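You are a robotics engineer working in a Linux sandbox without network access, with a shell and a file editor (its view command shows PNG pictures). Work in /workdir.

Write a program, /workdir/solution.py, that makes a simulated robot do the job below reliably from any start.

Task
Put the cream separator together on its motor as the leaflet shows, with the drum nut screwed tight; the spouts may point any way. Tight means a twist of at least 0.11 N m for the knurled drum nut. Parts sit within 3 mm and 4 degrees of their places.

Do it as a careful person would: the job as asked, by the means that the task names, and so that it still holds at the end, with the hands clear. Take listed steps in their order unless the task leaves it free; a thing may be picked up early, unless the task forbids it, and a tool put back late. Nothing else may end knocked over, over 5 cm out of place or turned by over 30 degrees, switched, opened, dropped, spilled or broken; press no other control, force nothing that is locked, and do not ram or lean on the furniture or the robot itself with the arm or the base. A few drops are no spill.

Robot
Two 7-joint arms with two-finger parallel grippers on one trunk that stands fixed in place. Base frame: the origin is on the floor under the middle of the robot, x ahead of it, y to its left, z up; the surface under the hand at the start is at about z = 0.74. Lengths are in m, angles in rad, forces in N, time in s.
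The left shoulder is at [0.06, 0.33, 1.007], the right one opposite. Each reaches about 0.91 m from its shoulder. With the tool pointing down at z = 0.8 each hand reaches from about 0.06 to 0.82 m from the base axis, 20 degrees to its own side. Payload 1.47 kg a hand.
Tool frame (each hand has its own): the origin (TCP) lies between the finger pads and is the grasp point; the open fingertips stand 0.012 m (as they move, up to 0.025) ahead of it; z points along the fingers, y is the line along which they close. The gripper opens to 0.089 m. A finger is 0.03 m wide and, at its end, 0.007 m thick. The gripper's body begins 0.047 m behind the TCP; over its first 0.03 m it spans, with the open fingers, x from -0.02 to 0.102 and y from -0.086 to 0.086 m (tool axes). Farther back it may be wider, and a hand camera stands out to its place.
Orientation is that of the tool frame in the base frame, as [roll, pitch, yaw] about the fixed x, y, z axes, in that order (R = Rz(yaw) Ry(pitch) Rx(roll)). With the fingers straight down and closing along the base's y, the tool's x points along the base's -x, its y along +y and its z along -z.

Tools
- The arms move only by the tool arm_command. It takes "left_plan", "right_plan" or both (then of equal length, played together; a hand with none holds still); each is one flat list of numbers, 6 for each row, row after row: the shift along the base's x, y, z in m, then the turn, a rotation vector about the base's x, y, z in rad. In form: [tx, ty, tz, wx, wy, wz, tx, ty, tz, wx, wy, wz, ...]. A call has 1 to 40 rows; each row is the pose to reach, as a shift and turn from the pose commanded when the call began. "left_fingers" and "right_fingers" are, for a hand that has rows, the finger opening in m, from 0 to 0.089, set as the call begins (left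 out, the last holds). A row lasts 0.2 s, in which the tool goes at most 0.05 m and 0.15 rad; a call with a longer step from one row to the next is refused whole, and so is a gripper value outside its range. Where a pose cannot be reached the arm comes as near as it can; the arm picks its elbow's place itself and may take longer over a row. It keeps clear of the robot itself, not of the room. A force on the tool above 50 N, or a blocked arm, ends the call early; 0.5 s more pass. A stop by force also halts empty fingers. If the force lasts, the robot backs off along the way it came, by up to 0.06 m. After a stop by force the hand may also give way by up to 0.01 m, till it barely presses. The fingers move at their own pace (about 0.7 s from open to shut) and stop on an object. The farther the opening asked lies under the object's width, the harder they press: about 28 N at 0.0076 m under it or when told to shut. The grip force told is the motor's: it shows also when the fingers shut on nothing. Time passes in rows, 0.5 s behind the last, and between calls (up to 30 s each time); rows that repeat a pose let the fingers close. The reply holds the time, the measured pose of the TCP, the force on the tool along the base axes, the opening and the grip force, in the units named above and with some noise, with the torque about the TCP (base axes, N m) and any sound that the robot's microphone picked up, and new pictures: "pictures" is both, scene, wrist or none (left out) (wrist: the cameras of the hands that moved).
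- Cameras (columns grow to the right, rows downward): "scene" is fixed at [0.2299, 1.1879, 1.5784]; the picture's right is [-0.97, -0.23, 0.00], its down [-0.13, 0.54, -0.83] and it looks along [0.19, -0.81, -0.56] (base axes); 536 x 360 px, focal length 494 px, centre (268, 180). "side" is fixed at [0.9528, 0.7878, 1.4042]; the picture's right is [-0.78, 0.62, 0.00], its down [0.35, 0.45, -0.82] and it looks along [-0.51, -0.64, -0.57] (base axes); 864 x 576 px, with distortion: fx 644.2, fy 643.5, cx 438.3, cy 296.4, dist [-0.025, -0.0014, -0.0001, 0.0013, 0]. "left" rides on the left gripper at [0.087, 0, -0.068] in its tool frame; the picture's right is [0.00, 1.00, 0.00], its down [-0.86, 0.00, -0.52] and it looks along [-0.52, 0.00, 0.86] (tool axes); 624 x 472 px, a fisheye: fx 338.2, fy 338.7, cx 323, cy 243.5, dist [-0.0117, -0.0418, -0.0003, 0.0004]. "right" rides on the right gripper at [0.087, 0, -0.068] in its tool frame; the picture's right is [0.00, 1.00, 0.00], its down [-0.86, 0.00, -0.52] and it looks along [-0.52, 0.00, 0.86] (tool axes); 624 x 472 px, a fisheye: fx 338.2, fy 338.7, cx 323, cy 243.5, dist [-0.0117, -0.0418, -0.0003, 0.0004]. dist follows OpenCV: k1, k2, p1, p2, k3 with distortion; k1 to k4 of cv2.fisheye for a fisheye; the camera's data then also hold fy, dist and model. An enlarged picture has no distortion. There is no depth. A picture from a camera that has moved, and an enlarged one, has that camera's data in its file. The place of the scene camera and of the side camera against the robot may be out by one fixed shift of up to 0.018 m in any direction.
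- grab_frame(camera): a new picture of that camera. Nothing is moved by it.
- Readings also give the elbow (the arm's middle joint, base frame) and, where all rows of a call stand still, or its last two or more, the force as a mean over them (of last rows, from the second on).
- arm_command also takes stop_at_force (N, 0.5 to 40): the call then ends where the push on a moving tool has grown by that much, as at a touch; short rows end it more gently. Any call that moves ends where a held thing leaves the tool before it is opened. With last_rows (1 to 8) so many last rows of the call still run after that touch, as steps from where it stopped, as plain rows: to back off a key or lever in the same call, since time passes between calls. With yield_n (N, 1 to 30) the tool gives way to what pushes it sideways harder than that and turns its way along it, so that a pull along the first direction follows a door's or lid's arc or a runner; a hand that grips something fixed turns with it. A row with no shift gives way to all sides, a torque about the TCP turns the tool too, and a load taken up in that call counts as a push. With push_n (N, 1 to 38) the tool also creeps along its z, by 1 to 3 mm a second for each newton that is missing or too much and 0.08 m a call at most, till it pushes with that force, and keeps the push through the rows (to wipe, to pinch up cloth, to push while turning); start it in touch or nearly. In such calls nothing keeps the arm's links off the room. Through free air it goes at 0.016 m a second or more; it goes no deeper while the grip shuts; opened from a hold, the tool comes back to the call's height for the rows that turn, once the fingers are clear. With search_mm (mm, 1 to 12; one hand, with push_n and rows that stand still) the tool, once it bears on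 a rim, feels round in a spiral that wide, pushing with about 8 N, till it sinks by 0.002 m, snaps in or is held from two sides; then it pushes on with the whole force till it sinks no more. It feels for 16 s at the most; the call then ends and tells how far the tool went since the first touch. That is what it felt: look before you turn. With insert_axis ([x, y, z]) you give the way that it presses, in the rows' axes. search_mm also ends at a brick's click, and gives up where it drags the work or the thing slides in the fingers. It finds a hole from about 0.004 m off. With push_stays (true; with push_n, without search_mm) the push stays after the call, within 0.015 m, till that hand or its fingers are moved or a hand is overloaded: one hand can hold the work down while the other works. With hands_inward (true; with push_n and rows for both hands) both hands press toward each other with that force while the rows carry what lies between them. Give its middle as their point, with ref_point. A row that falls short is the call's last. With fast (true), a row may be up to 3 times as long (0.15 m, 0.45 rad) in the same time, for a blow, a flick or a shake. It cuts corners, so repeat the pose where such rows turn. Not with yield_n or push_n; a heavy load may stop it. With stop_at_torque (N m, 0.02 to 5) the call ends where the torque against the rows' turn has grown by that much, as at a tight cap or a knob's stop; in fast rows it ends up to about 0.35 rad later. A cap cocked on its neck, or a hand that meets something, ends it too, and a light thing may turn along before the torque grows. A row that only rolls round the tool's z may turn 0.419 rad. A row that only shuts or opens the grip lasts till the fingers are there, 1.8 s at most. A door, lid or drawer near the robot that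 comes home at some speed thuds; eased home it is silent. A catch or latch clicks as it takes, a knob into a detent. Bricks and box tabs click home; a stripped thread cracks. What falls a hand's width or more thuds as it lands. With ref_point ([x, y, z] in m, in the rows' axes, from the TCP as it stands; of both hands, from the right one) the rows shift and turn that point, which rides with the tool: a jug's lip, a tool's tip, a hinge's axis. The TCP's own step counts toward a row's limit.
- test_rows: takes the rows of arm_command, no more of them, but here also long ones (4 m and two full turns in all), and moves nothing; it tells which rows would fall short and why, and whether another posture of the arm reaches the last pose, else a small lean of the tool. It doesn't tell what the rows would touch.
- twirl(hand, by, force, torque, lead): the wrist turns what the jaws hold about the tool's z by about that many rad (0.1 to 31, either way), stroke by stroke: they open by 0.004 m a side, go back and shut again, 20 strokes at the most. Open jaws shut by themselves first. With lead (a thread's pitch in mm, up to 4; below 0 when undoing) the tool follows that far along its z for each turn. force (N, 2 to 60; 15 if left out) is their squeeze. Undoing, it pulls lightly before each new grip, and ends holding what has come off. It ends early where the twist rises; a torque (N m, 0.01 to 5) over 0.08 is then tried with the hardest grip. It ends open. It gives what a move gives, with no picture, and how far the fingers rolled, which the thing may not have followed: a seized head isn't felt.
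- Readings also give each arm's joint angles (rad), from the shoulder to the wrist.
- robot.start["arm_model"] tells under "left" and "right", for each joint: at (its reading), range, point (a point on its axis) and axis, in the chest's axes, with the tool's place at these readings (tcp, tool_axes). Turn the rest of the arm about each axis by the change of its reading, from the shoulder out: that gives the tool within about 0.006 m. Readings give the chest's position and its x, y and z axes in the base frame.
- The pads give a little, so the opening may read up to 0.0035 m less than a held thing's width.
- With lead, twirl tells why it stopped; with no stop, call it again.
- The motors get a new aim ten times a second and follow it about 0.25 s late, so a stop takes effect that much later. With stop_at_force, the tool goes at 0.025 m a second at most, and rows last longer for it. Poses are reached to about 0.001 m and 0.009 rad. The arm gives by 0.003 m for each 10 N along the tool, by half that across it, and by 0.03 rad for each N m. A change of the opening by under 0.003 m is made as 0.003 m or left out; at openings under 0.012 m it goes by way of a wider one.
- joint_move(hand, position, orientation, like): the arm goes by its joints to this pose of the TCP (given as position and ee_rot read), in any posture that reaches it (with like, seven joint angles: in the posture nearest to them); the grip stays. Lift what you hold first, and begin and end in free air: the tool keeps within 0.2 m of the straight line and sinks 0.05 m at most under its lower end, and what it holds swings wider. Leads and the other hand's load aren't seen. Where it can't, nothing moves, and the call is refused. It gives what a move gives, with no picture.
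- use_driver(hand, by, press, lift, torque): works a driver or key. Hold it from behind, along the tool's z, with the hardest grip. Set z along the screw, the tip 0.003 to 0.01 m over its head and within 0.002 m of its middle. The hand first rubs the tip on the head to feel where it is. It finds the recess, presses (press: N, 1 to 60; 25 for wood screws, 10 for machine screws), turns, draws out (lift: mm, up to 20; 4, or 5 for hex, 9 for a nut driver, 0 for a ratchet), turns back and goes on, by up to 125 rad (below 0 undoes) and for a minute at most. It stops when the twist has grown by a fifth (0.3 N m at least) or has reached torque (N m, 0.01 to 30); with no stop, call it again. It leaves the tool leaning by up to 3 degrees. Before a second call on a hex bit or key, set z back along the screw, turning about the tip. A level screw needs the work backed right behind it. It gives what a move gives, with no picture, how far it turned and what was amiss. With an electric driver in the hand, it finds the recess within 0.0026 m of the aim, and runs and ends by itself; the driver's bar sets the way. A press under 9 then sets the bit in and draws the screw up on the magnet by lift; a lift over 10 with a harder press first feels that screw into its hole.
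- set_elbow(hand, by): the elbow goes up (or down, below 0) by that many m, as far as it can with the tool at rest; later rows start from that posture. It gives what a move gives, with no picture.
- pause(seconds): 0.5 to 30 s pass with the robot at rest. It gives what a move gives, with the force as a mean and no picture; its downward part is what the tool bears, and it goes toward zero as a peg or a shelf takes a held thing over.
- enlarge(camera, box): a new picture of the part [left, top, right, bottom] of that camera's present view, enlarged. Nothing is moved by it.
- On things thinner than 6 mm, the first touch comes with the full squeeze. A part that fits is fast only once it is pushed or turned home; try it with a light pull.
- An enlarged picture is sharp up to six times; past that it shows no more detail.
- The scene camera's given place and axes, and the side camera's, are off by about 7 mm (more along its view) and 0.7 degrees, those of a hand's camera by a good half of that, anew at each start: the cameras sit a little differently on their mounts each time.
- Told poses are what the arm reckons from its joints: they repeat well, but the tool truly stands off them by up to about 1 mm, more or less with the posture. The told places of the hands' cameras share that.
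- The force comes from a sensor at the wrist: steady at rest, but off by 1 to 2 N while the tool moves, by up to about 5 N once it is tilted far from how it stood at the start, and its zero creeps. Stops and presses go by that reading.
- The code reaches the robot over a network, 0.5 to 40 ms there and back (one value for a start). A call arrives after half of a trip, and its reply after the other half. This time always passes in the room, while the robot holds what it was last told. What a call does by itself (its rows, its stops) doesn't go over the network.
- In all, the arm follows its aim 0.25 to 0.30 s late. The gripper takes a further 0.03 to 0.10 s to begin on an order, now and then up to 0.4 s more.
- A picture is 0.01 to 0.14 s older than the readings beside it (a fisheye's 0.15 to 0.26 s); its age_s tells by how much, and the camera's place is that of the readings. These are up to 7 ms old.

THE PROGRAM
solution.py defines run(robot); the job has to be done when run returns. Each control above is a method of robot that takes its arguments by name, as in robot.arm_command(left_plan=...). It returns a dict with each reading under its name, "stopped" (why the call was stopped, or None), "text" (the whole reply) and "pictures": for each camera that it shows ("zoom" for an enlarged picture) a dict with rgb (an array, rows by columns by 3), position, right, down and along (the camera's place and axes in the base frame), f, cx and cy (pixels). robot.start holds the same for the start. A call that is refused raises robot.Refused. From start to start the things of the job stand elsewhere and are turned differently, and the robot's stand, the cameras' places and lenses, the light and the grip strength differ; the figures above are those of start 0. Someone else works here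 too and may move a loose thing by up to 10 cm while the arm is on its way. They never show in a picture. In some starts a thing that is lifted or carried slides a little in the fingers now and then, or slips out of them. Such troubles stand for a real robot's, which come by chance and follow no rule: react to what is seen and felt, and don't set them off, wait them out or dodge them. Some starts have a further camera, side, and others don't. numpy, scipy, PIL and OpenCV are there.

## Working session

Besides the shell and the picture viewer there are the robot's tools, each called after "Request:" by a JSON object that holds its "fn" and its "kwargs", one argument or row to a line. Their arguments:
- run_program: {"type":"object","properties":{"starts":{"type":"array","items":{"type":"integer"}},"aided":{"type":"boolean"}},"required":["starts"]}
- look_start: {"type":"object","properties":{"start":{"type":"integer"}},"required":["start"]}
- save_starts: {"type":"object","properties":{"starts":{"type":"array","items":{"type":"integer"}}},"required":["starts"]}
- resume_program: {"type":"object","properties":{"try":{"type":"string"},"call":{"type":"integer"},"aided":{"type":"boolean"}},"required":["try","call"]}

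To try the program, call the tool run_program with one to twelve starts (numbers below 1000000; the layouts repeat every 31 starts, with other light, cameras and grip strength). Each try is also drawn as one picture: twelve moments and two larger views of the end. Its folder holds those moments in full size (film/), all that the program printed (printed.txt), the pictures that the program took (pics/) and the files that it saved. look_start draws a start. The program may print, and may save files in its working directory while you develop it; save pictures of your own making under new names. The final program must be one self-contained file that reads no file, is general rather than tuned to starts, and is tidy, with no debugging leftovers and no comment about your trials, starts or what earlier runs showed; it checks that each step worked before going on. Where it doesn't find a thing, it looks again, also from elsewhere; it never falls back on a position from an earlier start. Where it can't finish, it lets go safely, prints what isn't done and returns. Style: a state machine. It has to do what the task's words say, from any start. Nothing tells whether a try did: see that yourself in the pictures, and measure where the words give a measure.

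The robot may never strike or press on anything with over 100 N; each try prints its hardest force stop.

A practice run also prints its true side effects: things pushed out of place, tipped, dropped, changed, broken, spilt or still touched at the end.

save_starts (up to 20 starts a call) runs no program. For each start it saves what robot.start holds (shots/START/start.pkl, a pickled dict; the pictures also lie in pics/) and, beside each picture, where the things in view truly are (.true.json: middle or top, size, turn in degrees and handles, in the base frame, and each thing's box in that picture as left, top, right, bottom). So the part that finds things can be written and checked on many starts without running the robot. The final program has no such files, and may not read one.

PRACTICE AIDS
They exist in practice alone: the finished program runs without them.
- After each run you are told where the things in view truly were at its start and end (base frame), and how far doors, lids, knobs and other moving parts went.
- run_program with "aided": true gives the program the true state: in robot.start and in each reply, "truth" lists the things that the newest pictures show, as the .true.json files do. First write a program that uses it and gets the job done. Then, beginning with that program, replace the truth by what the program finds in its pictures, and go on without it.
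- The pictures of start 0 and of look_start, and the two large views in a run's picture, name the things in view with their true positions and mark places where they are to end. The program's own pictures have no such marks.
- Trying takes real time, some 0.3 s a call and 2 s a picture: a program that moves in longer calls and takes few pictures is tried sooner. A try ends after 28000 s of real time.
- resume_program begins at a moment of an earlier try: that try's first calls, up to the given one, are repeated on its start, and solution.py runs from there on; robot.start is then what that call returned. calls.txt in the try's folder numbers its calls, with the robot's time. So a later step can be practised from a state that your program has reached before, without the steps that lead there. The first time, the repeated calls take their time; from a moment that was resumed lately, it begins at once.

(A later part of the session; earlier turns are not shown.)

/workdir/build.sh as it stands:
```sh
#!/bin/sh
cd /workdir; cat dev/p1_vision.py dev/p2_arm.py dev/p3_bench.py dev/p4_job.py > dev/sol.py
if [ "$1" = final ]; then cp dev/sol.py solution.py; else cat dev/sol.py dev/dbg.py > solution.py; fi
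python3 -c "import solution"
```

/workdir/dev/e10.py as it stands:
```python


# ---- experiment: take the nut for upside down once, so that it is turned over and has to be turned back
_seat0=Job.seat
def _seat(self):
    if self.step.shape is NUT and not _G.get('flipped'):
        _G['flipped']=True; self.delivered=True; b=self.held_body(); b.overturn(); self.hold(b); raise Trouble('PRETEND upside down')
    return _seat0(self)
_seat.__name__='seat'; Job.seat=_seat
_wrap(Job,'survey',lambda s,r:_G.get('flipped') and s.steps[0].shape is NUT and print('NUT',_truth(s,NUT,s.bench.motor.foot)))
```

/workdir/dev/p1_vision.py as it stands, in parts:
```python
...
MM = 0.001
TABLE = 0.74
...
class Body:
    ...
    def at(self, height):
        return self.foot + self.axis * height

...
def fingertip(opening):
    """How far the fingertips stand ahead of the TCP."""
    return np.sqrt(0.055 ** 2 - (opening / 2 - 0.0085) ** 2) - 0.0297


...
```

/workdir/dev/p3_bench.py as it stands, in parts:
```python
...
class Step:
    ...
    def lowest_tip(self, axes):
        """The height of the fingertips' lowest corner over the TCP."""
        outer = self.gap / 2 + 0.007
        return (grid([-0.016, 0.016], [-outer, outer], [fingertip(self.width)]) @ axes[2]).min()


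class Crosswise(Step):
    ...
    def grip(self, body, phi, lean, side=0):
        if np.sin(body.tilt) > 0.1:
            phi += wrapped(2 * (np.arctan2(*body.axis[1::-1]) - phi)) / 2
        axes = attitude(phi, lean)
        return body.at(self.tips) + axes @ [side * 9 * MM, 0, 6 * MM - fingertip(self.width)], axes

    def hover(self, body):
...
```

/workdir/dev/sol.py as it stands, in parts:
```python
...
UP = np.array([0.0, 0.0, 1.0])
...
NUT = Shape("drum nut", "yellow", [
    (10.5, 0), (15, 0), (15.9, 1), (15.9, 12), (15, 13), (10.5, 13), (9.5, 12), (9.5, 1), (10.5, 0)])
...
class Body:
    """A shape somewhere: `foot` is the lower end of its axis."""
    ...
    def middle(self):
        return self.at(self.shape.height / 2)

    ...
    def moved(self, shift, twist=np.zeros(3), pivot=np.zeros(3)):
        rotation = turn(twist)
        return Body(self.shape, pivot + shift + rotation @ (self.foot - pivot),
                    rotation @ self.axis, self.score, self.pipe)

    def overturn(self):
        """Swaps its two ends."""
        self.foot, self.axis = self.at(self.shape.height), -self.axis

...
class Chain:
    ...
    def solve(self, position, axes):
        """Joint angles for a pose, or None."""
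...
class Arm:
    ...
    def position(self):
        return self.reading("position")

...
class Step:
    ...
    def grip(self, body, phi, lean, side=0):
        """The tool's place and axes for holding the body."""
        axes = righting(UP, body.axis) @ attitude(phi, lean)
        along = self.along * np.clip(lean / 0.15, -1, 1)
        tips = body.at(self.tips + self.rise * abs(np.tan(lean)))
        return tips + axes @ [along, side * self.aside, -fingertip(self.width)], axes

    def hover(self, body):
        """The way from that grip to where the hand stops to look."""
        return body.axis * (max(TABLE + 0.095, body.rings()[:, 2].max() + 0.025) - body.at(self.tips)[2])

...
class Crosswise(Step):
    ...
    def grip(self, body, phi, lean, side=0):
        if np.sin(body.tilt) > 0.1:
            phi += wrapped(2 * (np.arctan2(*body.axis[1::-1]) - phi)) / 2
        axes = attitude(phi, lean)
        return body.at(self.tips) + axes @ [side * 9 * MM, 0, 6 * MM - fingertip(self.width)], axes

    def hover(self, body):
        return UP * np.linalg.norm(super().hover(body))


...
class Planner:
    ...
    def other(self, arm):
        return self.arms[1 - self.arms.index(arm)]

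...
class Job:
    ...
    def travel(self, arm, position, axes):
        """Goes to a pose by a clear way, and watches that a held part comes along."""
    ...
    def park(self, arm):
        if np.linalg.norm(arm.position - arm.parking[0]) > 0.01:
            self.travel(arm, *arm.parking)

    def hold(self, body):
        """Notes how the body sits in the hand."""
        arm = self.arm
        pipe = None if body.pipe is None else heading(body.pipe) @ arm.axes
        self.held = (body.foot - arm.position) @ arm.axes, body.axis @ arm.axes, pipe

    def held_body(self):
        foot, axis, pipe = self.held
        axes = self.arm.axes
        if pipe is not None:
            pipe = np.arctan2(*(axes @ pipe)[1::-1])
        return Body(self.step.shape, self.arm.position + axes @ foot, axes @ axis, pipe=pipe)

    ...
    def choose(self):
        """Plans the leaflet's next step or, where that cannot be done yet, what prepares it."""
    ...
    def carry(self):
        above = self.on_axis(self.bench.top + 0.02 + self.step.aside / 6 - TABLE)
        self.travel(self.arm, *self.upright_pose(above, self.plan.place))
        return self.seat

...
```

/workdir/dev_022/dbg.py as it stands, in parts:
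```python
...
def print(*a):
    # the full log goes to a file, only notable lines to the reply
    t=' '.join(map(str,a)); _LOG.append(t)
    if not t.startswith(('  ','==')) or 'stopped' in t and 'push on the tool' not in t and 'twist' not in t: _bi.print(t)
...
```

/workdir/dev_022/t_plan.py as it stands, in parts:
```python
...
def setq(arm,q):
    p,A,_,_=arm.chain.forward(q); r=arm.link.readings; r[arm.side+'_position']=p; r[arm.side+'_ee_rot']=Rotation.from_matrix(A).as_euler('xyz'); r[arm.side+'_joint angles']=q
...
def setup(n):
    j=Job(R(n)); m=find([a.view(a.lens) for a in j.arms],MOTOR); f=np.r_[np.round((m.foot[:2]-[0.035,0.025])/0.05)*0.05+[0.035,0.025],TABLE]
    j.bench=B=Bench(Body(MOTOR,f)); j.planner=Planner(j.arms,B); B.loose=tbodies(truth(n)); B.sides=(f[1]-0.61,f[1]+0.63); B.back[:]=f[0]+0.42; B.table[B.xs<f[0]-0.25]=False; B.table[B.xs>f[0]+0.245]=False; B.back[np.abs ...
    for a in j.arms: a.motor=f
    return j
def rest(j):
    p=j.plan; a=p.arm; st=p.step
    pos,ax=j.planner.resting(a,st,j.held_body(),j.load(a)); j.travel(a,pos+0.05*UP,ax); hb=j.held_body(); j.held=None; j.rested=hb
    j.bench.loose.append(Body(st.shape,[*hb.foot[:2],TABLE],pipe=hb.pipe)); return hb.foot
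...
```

```bash
cd /workdir && export OMP_NUM_THREADS=1 && ./build.sh && cat dev/t_nut.py && cat > dev/t_tilt2.py <<'E'
import sys; sys.path.insert(0,'/workdir/dev')
from t_plan import *
import sol
def upto(n,shape):
    j=setup(n); B=j.bench; f=B.motor.foot
    while j.steps[0].shape is not shape:
        st=j.steps.pop(0); B.loose.remove(next(b for b in B.loose if b.shape is st.shape)); B.stack.append(Body(st.shape,f+st.home*UP,pipe=(2.5 if st.shape.pipe else None)))
    for a in j.arms: setq(a,a.chain.solve(*a.parking))
    return j,B,f
def take(j):
    B=j.bench; r=j.choose(); print('  choose ->',r.__name__); p=j.plan; st=p.step; b=p.body; a=p.arm; j.park(j.planner.other(a)); pos,ax=st.grip(b,p.pick,p.lean,p.side); a.link.readings[a.side+'_opening']=st.gap
    j.travel(a,pos+st.hover(b),ax); B.loose.remove(b); up=np.linalg.norm(st.hover(b))*UP; setq(a,a.chain.solve(pos+up,ax)); j.hold(b.moved(up)); a.link.readings[a.side+'_opening']=st.width
    if p.shift: rest(j); return 'shift %s lean %.1f -> tilt %.0f'%(a.side,p.lean,np.degrees(j.rested.tilt))
    j.carry(); return 'carry %s lean %.1f'%(a.side,p.lean)
for n in (0,3,11,18,24):
    j,B,f=upto(n,NUT); t=time.time(); o=[take(j)]; b=j.held_body(); b.overturn(); j.hold(b); rest(j); j.part=j.rested; o.append('down tilt %.0f'%np.degrees(j.rested.tilt)); B.loose[-1].foot[:2]=j.rested.middle[:2]
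    print(o, j.rested.foot, j.rested.axis, B.loose[-1].foot)
    try: o.append(take(j))
    except (Trouble,ValueError) as e: o.append(str(e))
    print(n,o,'%.1f s'%(time.time()-t))
E
python3 dev/t_tilt2.py
```

```text
import os,glob,sys; sys.path.insert(0,'/workdir/dev'); os.chdir('/workdir')
from lg import *
def sym(R,c,r=9.5): return Shape("drum nut","yellow",[(r+1,0),(R-c,0),(R,1),(R,12),(R-c,13),(r+1,13),(r,12),(r,1),(r+1,0)])
S=[Shape("drum nut","yellow",[(15.7,0),(15.7,12),(15,13),(10.5,13),(9.5,12),(9.5,1)]),NUT,sym(15.9,0.9),sym(15.8,0.7,9.6)]
R={}
for run in sorted(glob.glob('runs/021_*')):
    for l in log(run[5:]):
        if l['state'] in(('approach','drum nut'),('grip','drum nut'),('seat','drum nut'),('check','drum nut')) and l['pic'].get('model')!='fisheye':
            t=[t for t in l['truth'] if 'nut' in t['name']][0]; v=view(l); c=np.array(t['centre'])-6.5*MM*UP; c[2]=t['foot_top_z'][0]
            for k,s in enumerate(S):
                f=locate(v,Body(s,c),4*MM,rise=3*MM,lean=0.02); R.setdefault((l['state'][0],k),[]).append([f.score,*(f.foot-c)*1e3])
for k,r in sorted(R.items()): print(k,'mean',np.mean(r,0),'sd',np.std(r,0))
  choose -> approach
['carry left lean 0.0', 'down tilt 180'] [0.43493465 0.22500532 0.80279831] [ 3.34503534e-05 -9.26169689e-06 -9.99999999e-01] [0.43493487 0.22500526 0.74      ]
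the drum nut seems to be shut in
  choose -> seek
0 ['carry left lean 0.0', 'down tilt 180', 'list.remove(x): x not in list'] 2.8 s
  choose -> approach
['carry left lean 0.0', 'down tilt 180'] [0.51499146 0.36498615 0.80298326] [-1.13570782e-06 -2.49189826e-05 -1.00000000e+00] [0.51499145 0.36498599 0.74      ]
the drum nut seems to be shut in
  choose -> seek
3 ['carry left lean 0.0', 'down tilt 180', 'list.remove(x): x not in list'] 3.1 s
  choose -> approach
['carry left lean 0.0', 'down tilt 180'] [0.55500072 0.16498789 0.80300034] [ 1.06937396e-05 -4.76102645e-06 -1.00000000e+00] [0.55500079 0.16498786 0.74      ]
the drum nut seems to be shut in
  choose -> seek
11 ['carry left lean 0.0', 'down tilt 180', 'list.remove(x): x not in list'] 2.8 s
  choose -> approach
['carry left lean 0.3', 'down tilt 180'] [0.41500732 0.36494891 0.80303439] [ 1.35227891e-04 -4.87961906e-05 -9.99999990e-01] [0.4150082  0.36494859 0.74      ]
the drum nut seems to be shut in
  choose -> seek
18 ['carry left lean 0.3', 'down tilt 180', 'list.remove(x): x not in list'] 3.1 s
  choose -> approach
['carry left lean 0.0', 'down tilt 180'] [0.52499464 0.31498661 0.80299188] [ 6.82407799e-06 -1.82410976e-05 -1.00000000e+00] [0.52499469 0.31498649 0.74      ]
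the drum nut seems to be shut in
  choose -> seek
24 ['carry left lean 0.0', 'down tilt 180', 'list.remove(x): x not in list'] 2.8 s
```

```bash
cd /workdir && export OMP_NUM_THREADS=1 && python3 - <<'E'
p='dev/p3_bench.py'; s=open(p).read()
old="""        return body.at(self.tips) + axes @ [side * 9 * MM, 0, 6 * MM - fingertip(self.width)], axes
"""
new="""        position = body.at(self.tips) + axes @ [side * 9 * MM, 0, 6 * MM - fingertip(self.width)]
        return position + np.clip(TABLE + 2 * MM - position[2] - self.lowest_tip(axes), 0, 5 * MM) * UP, axes
"""
assert old in s; open(p,'w').write(s.replace(old,new))
E
./build.sh && sed -i 's/^    try: o.append(take(j))$/    try:\n        o.append(take(j)); r=j.rested; ax=unit(r.axis*[1,1,0]); j.part=r; B.loose[-1]=Body(NUT,np.r_[r.middle[:2],TABLE+0.0159]-ax*0.0065,-ax); o.append(take(j))/' dev/t_tilt2.py && python3 dev/t_tilt2.py
```

```text
  choose -> approach
['carry left lean 0.0', 'down tilt 180'] [0.43493465 0.22500532 0.80279831] [ 3.34503534e-05 -9.26169689e-06 -9.99999999e-01] [0.43493487 0.22500526 0.74      ]
the drum nut has to be stood elsewhere first
  choose -> approach
the drum nut has to be stood elsewhere first
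  choose -> approach
0 ['carry left lean 0.0', 'down tilt 180', 'shift right lean 1.1 -> tilt 74', 'shift left lean 1.0 -> tilt 0'] 6.9 s
  choose -> approach
['carry left lean 0.0', 'down tilt 180'] [0.51499146 0.36498615 0.80298326] [-1.13570782e-06 -2.49189826e-05 -1.00000000e+00] [0.51499145 0.36498599 0.74      ]
the drum nut has to be stood elsewhere first
  choose -> approach
the drum nut has to be stood elsewhere first
  choose -> approach
3 ['carry left lean 0.0', 'down tilt 180', 'shift left lean 1.1 -> tilt 74', 'shift left lean 1.0 -> tilt 0'] 7.7 s
  choose -> approach
['carry left lean 0.0', 'down tilt 180'] [0.55500072 0.16498789 0.80300034] [ 1.06937396e-05 -4.76102645e-06 -1.00000000e+00] [0.55500079 0.16498786 0.74      ]
the drum nut has to be stood elsewhere first
  choose -> approach
the drum nut has to be stood elsewhere first
  choose -> approach
11 ['carry left lean 0.0', 'down tilt 180', 'shift left lean 1.1 -> tilt 74', 'shift left lean 1.0 -> tilt 0'] 7.0 s
  choose -> approach
['carry left lean 0.3', 'down tilt 180'] [0.41500732 0.36494891 0.80303439] [ 1.35227891e-04 -4.87961906e-05 -9.99999990e-01] [0.4150082  0.36494859 0.74      ]
the drum nut has to be stood elsewhere first
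  choose -> approach
the drum nut has to be stood elsewhere first
  choose -> approach
18 ['carry left lean 0.3', 'down tilt 180', 'shift left lean 1.1 -> tilt 74', 'shift left lean 1.0 -> tilt 0'] 7.3 s
  choose -> approach
['carry left lean 0.0', 'down tilt 180'] [0.52499464 0.31498661 0.80299188] [ 6.82407799e-06 -1.82410976e-05 -1.00000000e+00] [0.52499469 0.31498649 0.74      ]
the drum nut has to be stood elsewhere first
  choose -> approach
the drum nut has to be stood elsewhere first
  choose -> approach
24 ['carry left lean 0.0', 'down tilt 180', 'shift left lean 1.1 -> tilt 74', 'shift left lean 1.0 -> tilt 0'] 7.1 s
```

```bash
cd /workdir && ./build.sh && cat dev/e10.py >> solution.py && python3 -c "import solution"
```

```text
(no output)
```

Request:
{"fn": "run_program", "kwargs": {
  "starts": [131,194,169,136,138,158],
  "aided": true
}}

```text
start 131: the program ran to its end; ended at 1159 s after 680 calls; force stops 1, the hardest at 62 N; side effects: none; picture: runs/029_start131/film.png
truly, at the start (base frame, m): drum base middle [0.421, 0.098, 0.778], turned -73.0 degrees; drum cone middle [0.525, 0.449, 0.752], turned 108.0 degrees; drum cone middle [0.513, 0.622, 0.752], turned 118.0 degrees; drum cone middle [0.602, 0.285, 0.752], turned 153.0 degrees; drum hood middle [0.764, 0.215, 0.768], turned 87.0 degrees; skim milk spout middle [0.702, 0.499, 0.756], turned 51.0 degrees; cream spout middle [0.452, -0.105, 0.756], turned -106.0 degrees; float chamber middle [0.54, -0.318, 0.757], turned 148.0 degrees; float middle [0.61, -0.032, 0.746], turned -101.0 degrees; milk hopper middle [0.724, -0.176, 0.769], turned -4.0 degrees; hopper plug middle [0.48, 0.19, 0.772], turned -16.0 degrees; knurled drum nut middle [0.414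, 0.197, 0.746], turned 142.0 degrees; round block middle [0.685, -0.03, 0.75], turned -90.0 degrees
truly, at the end (base frame, m): drum base middle [0.586, 0.125, 0.842], turned -81.0 degrees; drum cone middle [0.586, 0.125, 0.836], turned 87.0 degrees; drum cone middle [0.586, 0.125, 0.846], turned 83.0 degrees; drum cone middle [0.586, 0.125, 0.826], turned 134.0 degrees; drum hood middle [0.586, 0.126, 0.84], turned 59.0 degrees; skim milk spout middle [0.607, 0.151, 0.842], turned 50.0 degrees; cream spout middle [0.566, 0.112, 0.868], turned -147.0 degrees; float chamber middle [0.586, 0.125, 0.895], turned 170.0 degrees; float middle [0.585, 0.125, 0.894], turned -140.0 degrees; milk hopper middle [0.586, 0.126, 0.935], turned 6.0 degrees; hopper plug middle [0.587, 0.126, 0.949], turned -88.0 degrees; knurled drum nut middle [0.586, 0.125, 0.875], turned -163.0 degrees
grip: the drum nut is no longer between the fingers
seat: PRETEND upside down
   [216 joint_move stopped: stopped (left hand): the held thing left the tool; the commanded pose is now the measured one]
set_down: stopped (left hand): the held thing left the tool; the commanded pose is now the measured one
NUT true [499. 278.] foot 740 tilt 0 yaw 175.0
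the drum nut has to be stood elsewhere first
NUT true [432. 370.] foot 733 tilt 90 yaw -136.0
seek: drum nut [428.3 373.8 753.9] tilt 90.0 sc 0.78 [433. 369. 754.] true [432. 370.] foot 733 tilt 90 yaw -136.0
the drum nut has to be stood elsewhere first
   [302 arm_command stopped: stopped in row 5 (left hand): the force on the tool passed its limit at 62 N (the readings are from after the stop); the commanded pose is now the mea]
set_down: stopped in row 5 (left hand): the force on the tool passed its limit at 62 N (the readings are from after the stop); the commanded pose is now the measured one
seat: the nut slides past the thread, so it is upside down
NUT 
the drum nut has to be stood elsewhere first
NUT true [419. 355.] foot 740 tilt 90 yaw -174.0
seek: drum nut [419.2 360.8 754. ] tilt 89.4 sc 0.79 [420. 354. 754.] true [419. 355.] foot 740 tilt 90 yaw -174.0
the drum nut has to be stood elsewhere first
END t 1159 cpu 225 mem 311

start 194: the program ran to its end; ended at 1167 s after 693 calls; force stops 0; side effects: none; picture: runs/029_start194/film.png
truly, at the start (base frame, m): drum base middle [0.4, 0.198, 0.778], turned -96.0 degrees; drum cone middle [0.409, 0.372, 0.752], turned -120.0 degrees; drum cone middle [0.584, 0.358, 0.752], turned 140.0 degrees; drum cone middle [0.539, 0.532, 0.752], turned -44.0 degrees; drum hood middle [0.648, 0.247, 0.77], turned 154.0 degrees; skim milk spout middle [0.766, 0.403, 0.756], turned 157.0 degrees; cream spout middle [0.436, -0.046, 0.756], turned -116.0 degrees; float chamber middle [0.489, -0.255, 0.757], turned 71.0 degrees; float middle [0.501, 0.246, 0.746], turned -7.0 degrees; milk hopper middle [0.742, -0.25, 0.769], turned 79.0 degrees; hopper plug middle [0.792, 0.086, 0.772],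 turned 147.0 degrees; knurled drum nut middle [0.383, 0.274, 0.746], turned 98.0 degrees
truly, at the end (base frame, m): drum base middle [0.586, 0.125, 0.842], turned -133.0 degrees; drum cone middle [0.585, 0.125, 0.836], turned -169.0 degrees; drum cone middle [0.586, 0.125, 0.826], turned 95.0 degrees; drum cone middle [0.586, 0.125, 0.846], turned -92.0 degrees; drum hood middle [0.586, 0.125, 0.84], turned 120.0 degrees; skim milk spout middle [0.593, 0.092, 0.842], turned -76.0 degrees; cream spout middle [0.576, 0.103, 0.868], turned -113.0 degrees; float chamber middle [0.584, 0.125, 0.895], turned 124.0 degrees; float middle [0.585, 0.125, 0.894], turned -84.0 degrees; milk hopper middle [0.586, 0.124, 0.935], turned 96.0 degrees; hopper plug middle [0.586, 0.124, 0.948], turned 144.0 degrees; knurled drum nut middle [0.586, 0.125, 0.875], turned -21.0 degrees
seat: PRETEND upside down
NUT true [516. 405.] foot 740 tilt 0 yaw 83.0
the drum nut has to be stood elsewhere first
NUT true [514. 412.] foot 740 tilt 90 yaw 64.0
seek: drum nut [506.7 413.8 754. ] tilt 90.4 sc 0.78 [513. 411. 754.] true [514. 412.] foot 740 tilt 90 yaw 64.0
the drum nut has to be stood elsewhere first
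seat: the nut slides past the thread, so it is upside down
NUT true [515. 405.] foot 740 tilt 180 yaw -67.0
the drum nut has to be stood elsewhere first
NUT true [514. 402.] foot 733 tilt 90 yaw -25.0
seek: drum nut [515.8 407.  754.3] tilt 90.5 sc 0.75 [513. 401. 754.] true [514. 402.] foot 733 tilt 90 yaw -25.0
the drum nut has to be stood elsewhere first
grip: the float chamber is no longer between the fingers
END t 1167 cpu 217 mem 321

start 169: the program ran to its end; ended at 1181 s after 706 calls; force stops 1, the hardest at 60 N; side effects: none; picture: runs/029_start169/film.png
truly, at the start (base frame, m): drum base middle [0.54, 0.529, 0.778], turned -110.0 degrees; drum cone middle [0.81, 0.137, 0.752], turned -6.0 degrees; drum cone middle [0.474, 0.396, 0.752], turned -88.0 degrees; drum cone middle [0.746, 0.238, 0.752], turned 20.0 degrees; drum hood middle [0.805, 0.007, 0.768], turned -77.0 degrees; skim milk spout middle [0.757, 0.37, 0.756], turned -176.0 degrees; cream spout middle [0.484, -0.024, 0.756], turned 114.0 degrees; float chamber middle [0.483, -0.225, 0.757], turned -165.0 degrees; float middle [0.628, -0.099, 0.746], turned -122.0 degrees; milk hopper middle [0.683, -0.259, 0.769], turned 109.0 degrees; hopper plug middle [0.541, 0.142, 0.772], turned -58.0 degrees; knurled drum nut middle [0.654, 0.483, 0.746], turned -99.0 degrees
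truly, at the end (base frame, m): drum base middle [0.636, 0.075, 0.842], turned -144.0 degrees; drum cone middle [0.636, 0.076, 0.826], turned -37.0 degrees; drum cone middle [0.636, 0.076, 0.846], turned -105.0 degrees; drum cone middle [0.636, 0.076, 0.836], turned 4.0 degrees; drum hood middle [0.636, 0.076, 0.84], turned -98.0 degrees; skim milk spout middle [0.649, 0.107, 0.842], turned 66.0 degrees; cream spout middle [0.655, 0.087, 0.868], turned 30.0 degrees; float chamber middle [0.634, 0.076, 0.895], turned -161.0 degrees; float middle [0.635, 0.077, 0.894], turned -125.0 degrees; milk hopper middle [0.635, 0.076, 0.935], turned 120.0 degrees; hopper plug middle [0.635, 0.076, 0.949], turned -32.0 degrees; knurled drum nut middle [0.636, 0.075, 0.875], turned -6.0 degrees
seat: PRETEND upside down
NUT true [525. 315.] foot 740 tilt 0 yaw -98.0
the drum nut has to be stood elsewhere first
NUT true [524. 309.] foot 733 tilt 90 yaw -44.0
seek: drum nut [528.2 313.9 754.1] tilt 90.3 sc 0.81 [524. 309. 754.] true [524. 309.] foot 733 tilt 90 yaw -44.0
the drum nut has to be stood elsewhere first
seat: the nut slides past the thread, so it is upside down
NUT 
the drum nut has to be stood elsewhere first
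NUT true [517. 313.] foot 733 tilt 90 yaw 53.0
seek: drum nut [511.  318.  754.3] tilt 90.1 sc 0.79 [516. 314. 754.] true [517. 313.] foot 733 tilt 90 yaw 53.0
the drum nut has to be stood elsewhere first
   [414 arm_command stopped: stopped in row 2 (left hand): the force on the tool passed its limit at 60 N (the readings are from after the stop); the commanded pose is now the mea]
set_down: stopped in row 2 (left hand): the force on the tool passed its limit at 60 N (the readings are from after the stop); the commanded pose is now the measured one
END t 1181 cpu 216 mem 314

start 136: the program ran to its end; ended at 771 s after 289 calls; force stops 0; side effects: none; picture: runs/029_start136/film.png
truly, at the start (base frame, m): drum base middle [0.385, 0.111, 0.778], turned 146.0 degrees; drum cone middle [0.529, 0.452, 0.752], turned -29.0 degrees; drum cone middle [0.433, 0.394, 0.752], turned -83.0 degrees; drum cone middle [0.526, 0.184, 0.752], turned -93.0 degrees; drum hood middle [0.541, -0.141, 0.768], turned 34.0 degrees; skim milk spout middle [0.701, 0.371, 0.756], turned 96.0 degrees; cream spout middle [0.414, -0.149, 0.756], turned 87.0 degrees; float chamber middle [0.402, -0.404, 0.757], turned -104.0 degrees; float middle [0.634, 0.157, 0.746], turned -1.0 degrees; milk hopper middle [0.609, -0.325, 0.769], turned -67.0 degrees; hopper plug middle [0.393, -0.018, 0.772], turned -44.0 degrees; knurled drum nut middle [0.511, 0.346, 0.746], turned -129.0 degrees; separator leaflet middle [0.808, 0.025, 0.873], turned -89.0 degrees; round block middle [0.635, -0.13, 0.75], turned -90.0 degrees
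truly, at the end (base frame, m): drum base middle [0.535, 0.025, 0.842], turned 119.0 degrees; drum cone middle [0.535, 0.025, 0.846], turned -42.0 degrees; drum cone middle [0.535, 0.025, 0.836], turned -89.0 degrees; drum cone middle [0.535, 0.025, 0.826], turned -91.0 degrees; drum hood middle [0.536, 0.025, 0.84], turned 32.0 degrees; skim milk spout middle [0.597, 0.33, 0.756], turned 63.0 degrees; cream spout middle [0.414, -0.149, 0.756], turned 87.0 degrees; float chamber middle [0.402, -0.404, 0.757], turned -104.0 degrees; float middle [0.634, 0.157, 0.746], turned -1.0 degrees; milk hopper middle [0.609, -0.325, 0.769], turned -67.0 degrees; hopper plug middle [0.393, -0.018, 0.772], turned -44.0 degrees; knurled drum nut middle [0.424, 0.309, 0.755], turned -142.0 degrees; round block middle [0.635, -0.13, 0.75], turned -90.0 degrees
approach: the drum base is not under the hand
seat: PRETEND upside down
NUT true [426. 306.] foot 740 tilt 0 yaw -116.0
the drum nut has to be stood elsewhere first
set_down: there is no room to put the drum nut down
set_down: there is no room to put the drum nut down
set_down: there is no room to put the drum nut down
set_down: there is no room to put the drum nut down
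set_down: there is no room to put the drum nut down
set_down: there is no room to put the drum nut down
set_down: there is no room to put the drum nut down
set_down: there is no room to put the drum nut down
set_down: there is no room to put the drum nut down
set_down: there is no room to put the drum nut down
set_down: there is no room to put the drum nut down
Not done: drum nut, skim milk spout, cream spout, float chamber, float, milk hopper, hopper plug
END t 771 cpu 5237 mem 283

start 138: the program ran to its end; ended at 1171 s after 681 calls; force stops 0; side effects: none; picture: runs/029_start138/film.png
truly, at the start (base frame, m): drum base middle [0.54, 0.529, 0.778], turned -110.0 degrees; drum cone middle [0.81, 0.137, 0.752], turned -6.0 degrees; drum cone middle [0.474, 0.396, 0.752], turned -88.0 degrees; drum cone middle [0.746, 0.238, 0.752], turned 20.0 degrees; drum hood middle [0.805, 0.007, 0.768], turned -77.0 degrees; skim milk spout middle [0.757, 0.37, 0.756], turned -176.0 degrees; cream spout middle [0.484, -0.024, 0.756], turned 114.0 degrees; float chamber middle [0.483, -0.225, 0.757], turned -165.0 degrees; float middle [0.628, -0.099, 0.746], turned -122.0 degrees; milk hopper middle [0.683, -0.259, 0.769], turned 109.0 degrees; hopper plug middle [0.541, 0.142, 0.772], turned -58.0 degrees; knurled drum nut middle [0.654, 0.483, 0.746], turned -99.0 degrees
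truly, at the end (base frame, m): drum base middle [0.636, 0.075, 0.842], turned -141.0 degrees; drum cone middle [0.636, 0.075, 0.826], turned -35.0 degrees; drum cone middle [0.636, 0.075, 0.846], turned -105.0 degrees; drum cone middle [0.636, 0.076, 0.836], turned 2.0 degrees; drum hood middle [0.636, 0.076, 0.84], turned -95.0 degrees; skim milk spout middle [0.648, 0.106, 0.842], turned 68.0 degrees; cream spout middle [0.655, 0.087, 0.868], turned 30.0 degrees; float chamber middle [0.634, 0.076, 0.895], turned -160.0 degrees; float middle [0.634, 0.076, 0.894], turned -123.0 degrees; milk hopper middle [0.635, 0.075, 0.935], turned 125.0 degrees; hopper plug middle [0.635, 0.075, 0.949], turned -33.0 degrees; knurled drum nut middle [0.636, 0.075, 0.875], turned 19.0 degrees
seat: PRETEND upside down
NUT true [526. 314.] foot 740 tilt 0 yaw -98.0
the drum nut has to be stood elsewhere first
NUT true [525. 308.] foot 733 tilt 90 yaw -45.0
seek: drum nut [528.6 313.8 754.4] tilt 89.6 sc 0.73 [524. 309. 754.] true [525. 308.] foot 733 tilt 90 yaw -45.0
the drum nut has to be stood elsewhere first
seat: the nut slides past the thread, so it is upside down
NUT 
the drum nut has to be stood elsewhere first
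NUT true [520. 313.] foot 733 tilt 90 yaw 57.0
seek: drum nut [513.3 318.  754. ] tilt 91.4 sc 0.69 [519. 315. 754.] true [520. 313.] foot 733 tilt 90 yaw 57.0
the drum nut has to be stood elsewhere first
END t 1170 cpu 212 mem 310

start 158: the program ran to its end; ended at 1257 s after 751 calls; force stops 0; side effects: none; picture: runs/029_start158/film.png
truly, at the start (base frame, m): drum base middle [0.653, 0.357, 0.778], turned -170.0 degrees; drum cone middle [0.55, 0.382, 0.752], turned -175.0 degrees; drum cone middle [0.442, 0.355, 0.752], turned 18.0 degrees; drum cone middle [0.514, 0.242, 0.752], turned -132.0 degrees; drum hood middle [0.424, 0.115, 0.768], turned 116.0 degrees; skim milk spout middle [0.718, 0.546, 0.756], turned 180.0 degrees; cream spout middle [0.471, -0.063, 0.756], turned 175.0 degrees; float chamber middle [0.469, -0.239, 0.757], turned -91.0 degrees; float middle [0.709, 0.048, 0.746], turned 164.0 degrees; milk hopper middle [0.666, -0.291, 0.769], turned -171.0 degrees; hopper plug middle [0.691, 0.269, 0.772], turned -127.0 degrees; knurled drum nut middle [0.703, 0.218, 0.746], turned 22.0 degrees; round block middle [0.685, -0.03, 0.75], turned -90.0 degrees
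truly, at the end (base frame, m): drum base middle [0.586, 0.125, 0.842], turned 170.0 degrees; drum cone middle [0.586, 0.125, 0.836], turned 161.0 degrees; drum cone middle [0.586, 0.125, 0.846], turned -24.0 degrees; drum cone middle [0.586, 0.126, 0.826], turned -155.0 degrees; drum hood middle [0.586, 0.126, 0.84], turned 112.0 degrees; skim milk spout middle [0.551, 0.128, 0.842], turned 177.0 degrees; cream spout middle [0.566, 0.113, 0.868], turned -147.0 degrees; float chamber middle [0.585, 0.125, 0.895], turned -80.0 degrees; float middle [0.584, 0.125, 0.894], turned 131.0 degrees; milk hopper middle [0.586, 0.125, 0.935], turned -148.0 degrees; hopper plug middle [0.586, 0.125, 0.948], turned -125.0 degrees; knurled drum nut middle [0.586, 0.125, 0.875], turned 168.0 degrees
grip: the drum cone is no longer between the fingers
seat: PRETEND upside down
NUT true [515. 364.] foot 740 tilt 0 yaw 73.0
the drum nut has to be stood elsewhere first
NUT true [511. 360.] foot 735 tilt 90 yaw 146.0
seek: drum nut [515.4 366.  754.8] tilt 90.1 sc 0.77 [512. 361. 755.] true [511. 360.] foot 735 tilt 90 yaw 146.0
the drum nut has to be stood elsewhere first
seat: the nut slides past the thread, so it is upside down
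NUT true [514. 364.] foot 740 tilt 180 yaw -150.0
the drum nut has to be stood elsewhere first
NUT true [510. 370.] foot 733 tilt 90 yaw -102.0
seek: drum nut [504.5 371.9 754.6] tilt 90.6 sc 0.78 [511. 371. 755.] true [510. 370.] foot 733 tilt 90 yaw -102.0
the drum nut has to be stood elsewhere first
seat: the drum nut is not made out in the fingers
grip: the fingers met something on the way down to the skim milk spout
seek: skim milk spout [754.  546.8 739.4] tilt 0.3 sc 0.83 pipe -180 [754. 547. 755.] true [752.5 546. ] foot 740 tilt 0 yaw 180.0
END t 1257 cpu 253 mem 326
```

```bash
cd /workdir && ls runs | tail -8 && grep -n "PRETEND" -A75 runs/029_start131/full.txt | cut -c1-220 | sed -n 25,80p; sed -n 292,308p runs/029_start131/calls.txt | cut -c1-420
```

```text
026_start131
027_start131
029_start131
029_start136
029_start138
029_start158
029_start169
029_start194
93-   held drum nut [500.7 276.9 842.4] tilt 179.8 sc 0.75 slid(tool) [-0.01 -0.98  0.18] open 31.8 true [500. 278.] foot 829 tilt 0 yaw 175.0
94-   held drum nut [440.6 359.4 814.1] tilt 74.3 sc 0.79 slid(tool) [ 0.41  0.41 -1.54] open 31.8 true [435. 365.] foot 793 tilt 105 yaw -125.0
95-   let go at drum nut [439.6 361.1 762.5] tilt 74.4 sc 0.00 seat 740
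96-== survey drum nut call 259 t 414 cpu 95
97-   milk hopper [ 725.8 -175.8  740. ] tilt 0.0 sc 0.84 true [ 724. -176.] foot 740 tilt 0 yaw -4.0
98-   cream spout [459.1 -80.9 740.1] tilt 0.0 sc 0.82 pipe -105 true [458.8 -81.4] foot 740 tilt 0 yaw -106.0
99-   float chamber [ 540.5 -316.8  740.1] tilt 0.0 sc 0.83 true [ 540. -318.] foot 740 tilt 0 yaw 148.0
100-   skim milk spout [682.9 473.3 740. ] tilt 0.0 sc 0.86 pipe 51 true [680.9 473. ] foot 740 tilt 0 yaw 51.0
101-   float [610.7 -31.5 740. ] tilt 0.0 sc 0.84 true [610. -32.] foot 740 tilt 0 yaw -101.0
102-   hopper plug [480.7 189.6 740. ] tilt 0.0 sc 0.80 true [480. 190.] foot 740 tilt 0 yaw -16.0
103-   round block [686.  -27.8 740. ] tilt 0.0 sc 0.83 true [685. -30.] foot 740 tilt 0 yaw -90.0
104-   sides [-0.62  0.63] back [0.15 0.15 0.41 0.41 0.26 0.26 0.26 0.26 0.27 0.41 0.41 0.41 0.41 0.15]
105-NUT true [432. 370.] foot 733 tilt 90 yaw -136.0
106-== seek drum nut call 271 t 426 cpu 115
107-seek: drum nut [428.3 373.8 753.9] tilt 90.0 sc 0.78 [433. 369. 754.] true [432. 370.] foot 733 tilt 90 yaw -136.0
108-the drum nut has to be stood elsewhere first
109-   plan left lean -0.5 side 1 phi 2.3 2.3
110-== approach drum nut call 283 t 461 cpu 132
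111-   found sc 0.77 drum nut [437.5 364.8 755.3] tilt 90.4 sc 0.77 true [432. 370.] foot 733 tilt 90 yaw -136.0
112-== set_down drum nut call 295 t 493 cpu 132
113-   held drum nut [437.2 365.6 834.7] tilt 90.3 sc 0.80 slid(tool) [-0.24  0.57  0.42] open 31.8 true [432. 371.] foot 813 tilt 90 yaw -136.0
114-   [302 arm_command stopped: stopped in row 5 (left hand): the force on the tool passed its limit at 62 N (the readings are from after the stop); the commanded pose is now the mea]
115-set_down: stopped in row 5 (left hand): the force on the tool passed its limit at 62 N (the readings are from after the stop); the commanded pose is now the measured one
116-== recover drum nut call 302 t 503 cpu 133
117-== set_down drum nut call 303 t 504 cpu 133
118-   held drum nut [480.8 339.4 837.6] tilt 11.6 sc 0.85 slid(tool) [ 0.87  1.3  -0.56] open 31.8 true [480. 342.] foot 833 tilt 169 yaw -174.0
119-   held drum nut [435.1 364.8 796.2] tilt 0.1 sc 0.83 slid(tool) [ 0.02 -0.37 -0.61] open 31.8 true [434. 366.] foot 796 tilt 180 yaw -160.0
120-   let go at drum nut [434.5 365.2 744.2] tilt 0.1 sc 0.00 seat 740
121-   plan left lean 0 side 0 phi 1.0 -0.1
122-== approach drum nut call 316 t 525 cpu 138
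123-   found sc 0.80 drum nut [434.7 365.  739.8] tilt 0.0 sc 0.00 true [434. 366.] foot 740 tilt 180 yaw -160.0
124-   held drum nut [587.1 123.1 900.3] tilt 0.2 sc 0.77 slid(tool) [ 0.95  0.51 -0.16] open 30.4 true [586. 124.] foot 900 tilt 180 yaw 140.0
125-seat: the nut slides past the thread, so it is upside down
126-== recover drum nut call 335 t 548 cpu 139
127-== set_down drum nut call 336 t 549 cpu 139
128-   held drum nut [586.  123.9 912.7] tilt 179.6 sc 0.78 slid(tool) [ 0.27 -0.08 -0.48] open 30.4 true [585. 125.] foot 900 tilt 179 yaw 140.0
129-   held drum nut [435.1 324.7 803. ] tilt 179.9 sc 0.81 slid(tool) [-0.12  0.49 -0.3 ] open 30.4 true [434. 326.] foot 790 tilt 180 yaw 143.0
130-   let go at drum nut [436.  365.4 753. ] tilt 179.8 sc 0.00 seat 879
131-== survey drum nut call 349 t 566 cpu 140
132-   milk hopper [ 725.9 -175.6  740. ] tilt 0.0 sc 0.85 
133-   cream spout [459.  -80.8 740.1] tilt 0.0 sc 0.83 pipe -105 
134-   float chamber [ 540.3 -316.5  740.1] tilt 0.0 sc 0.82 
135-   skim milk spout [683.1 473.6 740. ] tilt 0.0 sc 0.87 pipe 51 
136-   float [610.4 -31.2 740. ] tilt 0.0 sc 0.84 
137-   drum nut [436.6 366.2 740. ] tilt 0.0 sc 0.90 
138-   hopper plug [481.  189.8 740. ] tilt 0.0 sc 0.78 
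139-   round block [686.  -27.9 740. ] tilt 0.0 sc 0.84 
140-   sides [-0.62  0.63] back [0.15 0.15 0.41 0.41 0.26 0.26 0.26 0.26 0.27 0.41 0.41 0.41 0.41 0.15]
141-NUT 
142-the drum nut has to be stood elsewhere first
143-   plan left lean 1.1 side 1 phi 1.0 1.0
144-== approach drum nut call 361 t 577 cpu 167
292 490.6 s pause
293 490.6 s enlarge
294 491.8 s arm_command
295 493.2 s arm_command
296 494.2 s pause
297 494.2 s enlarge
298 496.4 s arm_command
299 497.8 s arm_command
300 499.6 s arm_command
301 501.5 s arm_command
302 503.2 s arm_command
303 504.5 s arm_command
304 505.6 s pause
305 505.6 s enlarge
306 512.3 s joint_move
307 513.2 s joint_move
308 514.2 s pause
```

```bash
cd /workdir && sed -n 404,420p runs/029_start169/calls.txt | cut -c1-420; grep -n "414 arm" -B14 -A8 runs/029_start169/full.txt | cut -c1-220; echo; grep -n "PRETEND" -A48 runs/029_start136/full.txt | cut -c1-200; ls runs/029_start136
```

```text
404 679.1 s enlarge
405 680.5 s arm_command
406 681.9 s arm_command
407 682.9 s pause
408 682.9 s enlarge
409 685.3 s arm_command
410 686.9 s arm_command
411 688.4 s arm_command
412 690.2 s arm_command
413 691.7 s arm_command
414 692.6 s arm_command
415 694.1 s arm_command
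416 695.2 s pause
417 695.2 s enlarge
418 697.1 s arm_command
419 697.9 s arm_command
420 699.7 s arm_command
131-   skim milk spout [791.  373.7 740. ] tilt 0.0 sc 0.87 pipe -177 true [790.4 372.3] foot 740 tilt 0 yaw -176.0
132-   float [627.3 -98.3 740. ] tilt 0.0 sc 0.81 true [628. -99.] foot 740 tilt 0 yaw -122.0
133-   hopper plug [541.2 142.  740. ] tilt 0.0 sc 0.80 true [541. 142.] foot 740 tilt 0 yaw -58.0
134-   round block [735.2 -79.  740. ] tilt 0.0 sc 0.82 true [735. -80.] foot 740 tilt 0 yaw -90.0
135-   sides [-0.62  0.63] back [0.15 0.15 0.42 0.42 0.42 0.28 0.27 0.26 0.25 0.25 0.42 0.42 0.42 0.15]
136-NUT true [517. 313.] foot 733 tilt 90 yaw 53.0
137-== seek drum nut call 383 t 612 cpu 171
138-seek: drum nut [511.  318.  754.3] tilt 90.1 sc 0.79 [516. 314. 754.] true [517. 313.] foot 733 tilt 90 yaw 53.0
139-the drum nut has to be stood elsewhere first
140-   plan left lean -0.5 side 1 phi 2.5 2.5
141-== approach drum nut call 394 t 647 cpu 191
142-   found sc 0.79 drum nut [521.3 310.4 755.8] tilt 90.3 sc 0.79 true [517. 313.] foot 733 tilt 90 yaw 53.0
143-== set_down drum nut call 406 t 682 cpu 191
144-   held drum nut [521.8 310.5 835.3] tilt 90.2 sc 0.80 slid(tool) [0.3  0.29 0.99] open 31.9 true [517. 314.] foot 813 tilt 90 yaw 53.0
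145:   [414 arm_command stopped: stopped in row 2 (left hand): the force on the tool passed its limit at 60 N (the readings are from after the stop); the commanded pose is now the mea]
146-set_down: stopped in row 2 (left hand): the force on the tool passed its limit at 60 N (the readings are from after the stop); the commanded pose is now the measured one
147-== recover drum nut call 414 t 693 cpu 192
148-== set_down drum nut call 415 t 694 cpu 192
149-   held drum nut [538.8 315.8 834.7] tilt 1.5 sc 0.79 slid(tool) [-0.1  -1.65  1.51] open 31.9 true [540. 315.] foot 834 tilt 1 yaw -13.0
150-   held drum nut [523.8 315.4 792.9] tilt 0.2 sc 0.81 slid(tool) [-0.28  0.24 -0.16] open 31.9 true [525. 315.] foot 793 tilt 0 yaw -21.0
151-   let go at drum nut [524.5 315.9 742.7] tilt 0.4 sc 0.00 seat 740
152-   plan left lean 0 side 0 phi -1.2 -0.7
153-== approach drum nut call 435 t 721 cpu 194

73:seat: PRETEND upside down
74-== recover drum nut call 210 t 334 cpu 71
75-== set_down drum nut call 210 t 334 cpu 71
76-   held drum nut [534.6  21.2 912.9] tilt 179.9 sc 0.82 slid(tool) [0.05 0.13 0.38] open 31.2 true [535.  23.] foot 900 tilt 0 yaw -129.0
77-   held drum nut [425.7 264.9 803.1] tilt 179.7 sc 0.84 slid(tool) [ 0.16 -0.81 -0.36] open 31.2 true [426. 267.] foot 790 tilt 1 yaw -123.0
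78-   let go at drum nut [425.7 304.2 752.7] tilt 179.8 sc 0.00 seat 879
79-== survey drum nut call 223 t 350 cpu 72
80-   milk hopper [ 611.6 -323.7  740. ] tilt 0.0 sc 0.84 true [ 609. -325.] foot 740 tilt 0 yaw -67.0
81-   cream spout [ 414.4 -170.8  740. ] tilt 0.0 sc 0.85 pipe 87 true [ 412.7 -173.5] foot 740 tilt 0 yaw 87.0
82-   float chamber [ 404.6 -402.2  740.1] tilt 0.0 sc 0.84 true [ 402. -404.] foot 740 tilt 0 yaw -104.0
83-   skim milk spout [707.  335.8 740.1] tilt 0.0 sc 0.87 pipe 96 true [704.5 337.7] foot 740 tilt 0 yaw 96.0
84-   float [635.7 154.8 740. ] tilt 0.0 sc 0.89 true [634. 157.] foot 740 tilt 0 yaw -1.0
85-   drum nut [427.5 305.6 740. ] tilt 0.0 sc 0.86 true [426. 306.] foot 740 tilt 0 yaw -116.0
86-   hopper plug [394.5 -16.  740. ] tilt 0.0 sc 0.80 true [393. -18.] foot 740 tilt 0 yaw -44.0
87-   round block [ 637.4 -127.   740. ] tilt 0.0 sc 0.84 true [ 635. -130.] foot 740 tilt 0 yaw -90.0
88-   sides [-0.62  0.62] back [0.15 0.15 0.41 0.41 0.41 0.18 0.18 0.18 0.18 0.41 0.41 0.41 0.41 0.15]
89-NUT true [426. 306.] foot 740 tilt 0 yaw -116.0
90-the drum nut has to be stood elsewhere first
91-   plan left lean 1.1 side 1 phi -1.0 -1.0
92-== approach drum nut call 235 t 362 cpu 96
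93-   found sc 0.87 drum nut [425.1 302.8 753.4] tilt 179.7 sc 0.87 true [426. 306.] foot 740 tilt 0 yaw -116.0
94-== set_down drum nut call 247 t 400 cpu 97
95-   held drum nut [424.8 303.2 841.7] tilt 179.8 sc 0.82 slid(tool) [ 0.12  0.44 -0.38] open 31.6 true [426. 306.] foot 828 tilt 0 yaw -116.0
96-   held drum nut [429. 299. 813.] tilt 74.2 sc 0.87 slid(tool) [ 0.93 -0.22 -1.23] open 31.6 true [427. 306.] foot 792 tilt 106 yaw -156.0
97-set_down: there is no room to put the drum nut down
98-== recover drum nut call 268 t 427 cpu 585
99-== set_down drum nut call 269 t 458 cpu 585
100-   held drum nut [429. 299. 850.] tilt 74.1 sc 0.88 slid(tool) [-0.36 -0.13  0.21] open 31.6 true [427. 306.] foot 829 tilt 106 yaw -156.0
101-set_down: there is no room to put the drum nut down
102-== recover drum nut call 271 t 459 cpu 1037
103-== set_down drum nut call 271 t 459 cpu 1037
104-   held drum nut [429.1 298.8 850. ] tilt 74.1 sc 0.88 slid(tool) [ 0.15  0.03 -0.15] open 31.6 true [427. 306.] foot 829 tilt 106 yaw -156.0
105-set_down: there is no room to put the drum nut down
106-== recover drum nut call 272 t 459 cpu 1497
107-== set_down drum nut call 272 t 459 cpu 1497
108-   held drum nut [429.1 298.9 850. ] tilt 74.1 sc 0.88 slid(tool) [-0.09 -0.05  0.1 ] open 31.6 true [427. 306.] foot 829 tilt 106 yaw -156.0
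109-set_down: there is no room to put the drum nut down
110-== recover drum nut call 273 t 459 cpu 1965
111-== set_down drum nut call 273 t 459 cpu 1965
112-   held drum nut [429.1 298.8 850. ] tilt 74.1 sc 0.88 slid(tool) [ 0.08  0.03 -0.1 ] open 31.6 true [427. 306.] foot 829 tilt 106 yaw -156.0
113-set_down: there is no room to put the drum nut down
114-== recover drum nut call 274 t 459 cpu 2441
115-== set_down drum nut call 274 t 459 cpu 2441
116-   held drum nut [429.1 298.9 850. ] tilt 74.1 sc 0.88 slid(tool) [-0.09 -0.04  0.1 ] open 31.6 true [427. 306.] foot 829 tilt 106 yaw -156.0
117-set_down: there is no room to put the drum nut down
118-== recover drum nut call 275 t 459 cpu 2909
119-== set_down drum nut call 275 t 459 cpu 2909
120-   held drum nut [429.1 298.8 850. ] tilt 74.1 sc 0.88 slid(tool) [ 0.09  0.03 -0.11] open 31.6 true [427. 306.] foot 829 tilt 106 yaw -156.0
121-set_down: there is no room to put the drum nut down
calls.txt
film
film.png
full.txt
log.pkl
pics
printed.txt
solution.py
```

```bash
cd /workdir && sed -n 245,270p runs/029_start136/calls.txt | tr '\n' ';'; echo; tail -12 runs/029_start136/full.txt | cut -c1-200; cat dev/lg.py; cat > /tmp/r_print.py <<'E'
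import numpy as np
def run(robot):
    s=robot.start
    for k in ('time','left_position','left_ee_rot','left_joint angles','left_elbow','left_force','right_position','stopped'): print(k,s.get(k))
    print(s.get('text'))
    robot.grab_frame(camera='scene')
    try: robot.grab_frame(camera='side')
    except Exception as e: print(e)
E
cp /tmp/r_print.py solution.py
```

```text
245 397.4 s enlarge;246 398.7 s arm_command;247 400.3 s arm_command;248 401.3 s pause;249 401.3 s enlarge;250 403.1 s joint_move;251 404.5 s arm_command;252 405.6 s arm_command;253 406.9 s arm_command;254 408.1 s arm_command;255 409.7 s arm_command;256 410.9 s arm_command;257 412.5 s arm_command;258 414.4 s arm_command;259 416.0 s arm_command;260 417.3 s arm_command;261 418.6 s arm_command;262 419.9 s arm_command;263 421.1 s arm_command;264 422.2 s arm_command;265 424.3 s arm_command;266 426.2 s arm_command;267 427.2 s pause;268 427.3 s enlarge;269 458.2 s arm_command;270 459.2 s pause;
== set_down drum nut call 278 t 459 cpu 4303
   held drum nut [429.1 298.9 850. ] tilt 74.1 sc 0.87 slid(tool) [-0.09 -0.04  0.1 ] open 31.6 true [427. 306.] foot 829 tilt 106 yaw -156.0
set_down: there is no room to put the drum nut down
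== recover drum nut call 279 t 459 cpu 4772
== set_down drum nut call 279 t 459 cpu 4772
   held drum nut [429.1 298.8 850. ] tilt 74.1 sc 0.88 slid(tool) [ 0.09  0.03 -0.11] open 31.6 true [427. 306.] foot 829 tilt 106 yaw -156.0
set_down: there is no room to put the drum nut down
== give_up drum nut call 280 t 459 cpu 5237
   let go at drum nut [429.  299.3 762.4] tilt 74.1 sc 0.00 seat 740
== finish drum nut call 283 t 766 cpu 5237
Not done: drum nut, skim milk spout, cream spout, float chamber, float, milk hopper, hopper plug
END t 771 cpu 5237 mem 283
"""helpers to read the picture logs of dev tries"""
import sys,pickle,glob; sys.path.insert(0,'/workdir')
from sol import *
from mont import mont
np.set_printoptions(precision=2,suppress=True,linewidth=190)
def log(run): return pickle.load(open(glob.glob(f'runs/{run}/log.pkl')[0],'rb'))
def view(l,mount=None):
    p=dict(l['pic']); p['rgb']=cv2.imdecode(p['rgb'],1); return View(p,(l['p'],l['R']),l['opening'],l['mount'] if mount is None else mount)
def draw(v,*bodies,others=()):
    im=v.rgb.copy()
    for b in bodies:
        for u in v.edges(b,max(3*v.pixel(b.foot),MM),others)[1]: cv2.circle(im,tuple(np.round(u).astype(int).tolist()),1,(0,255,0),-1)
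    return im
```

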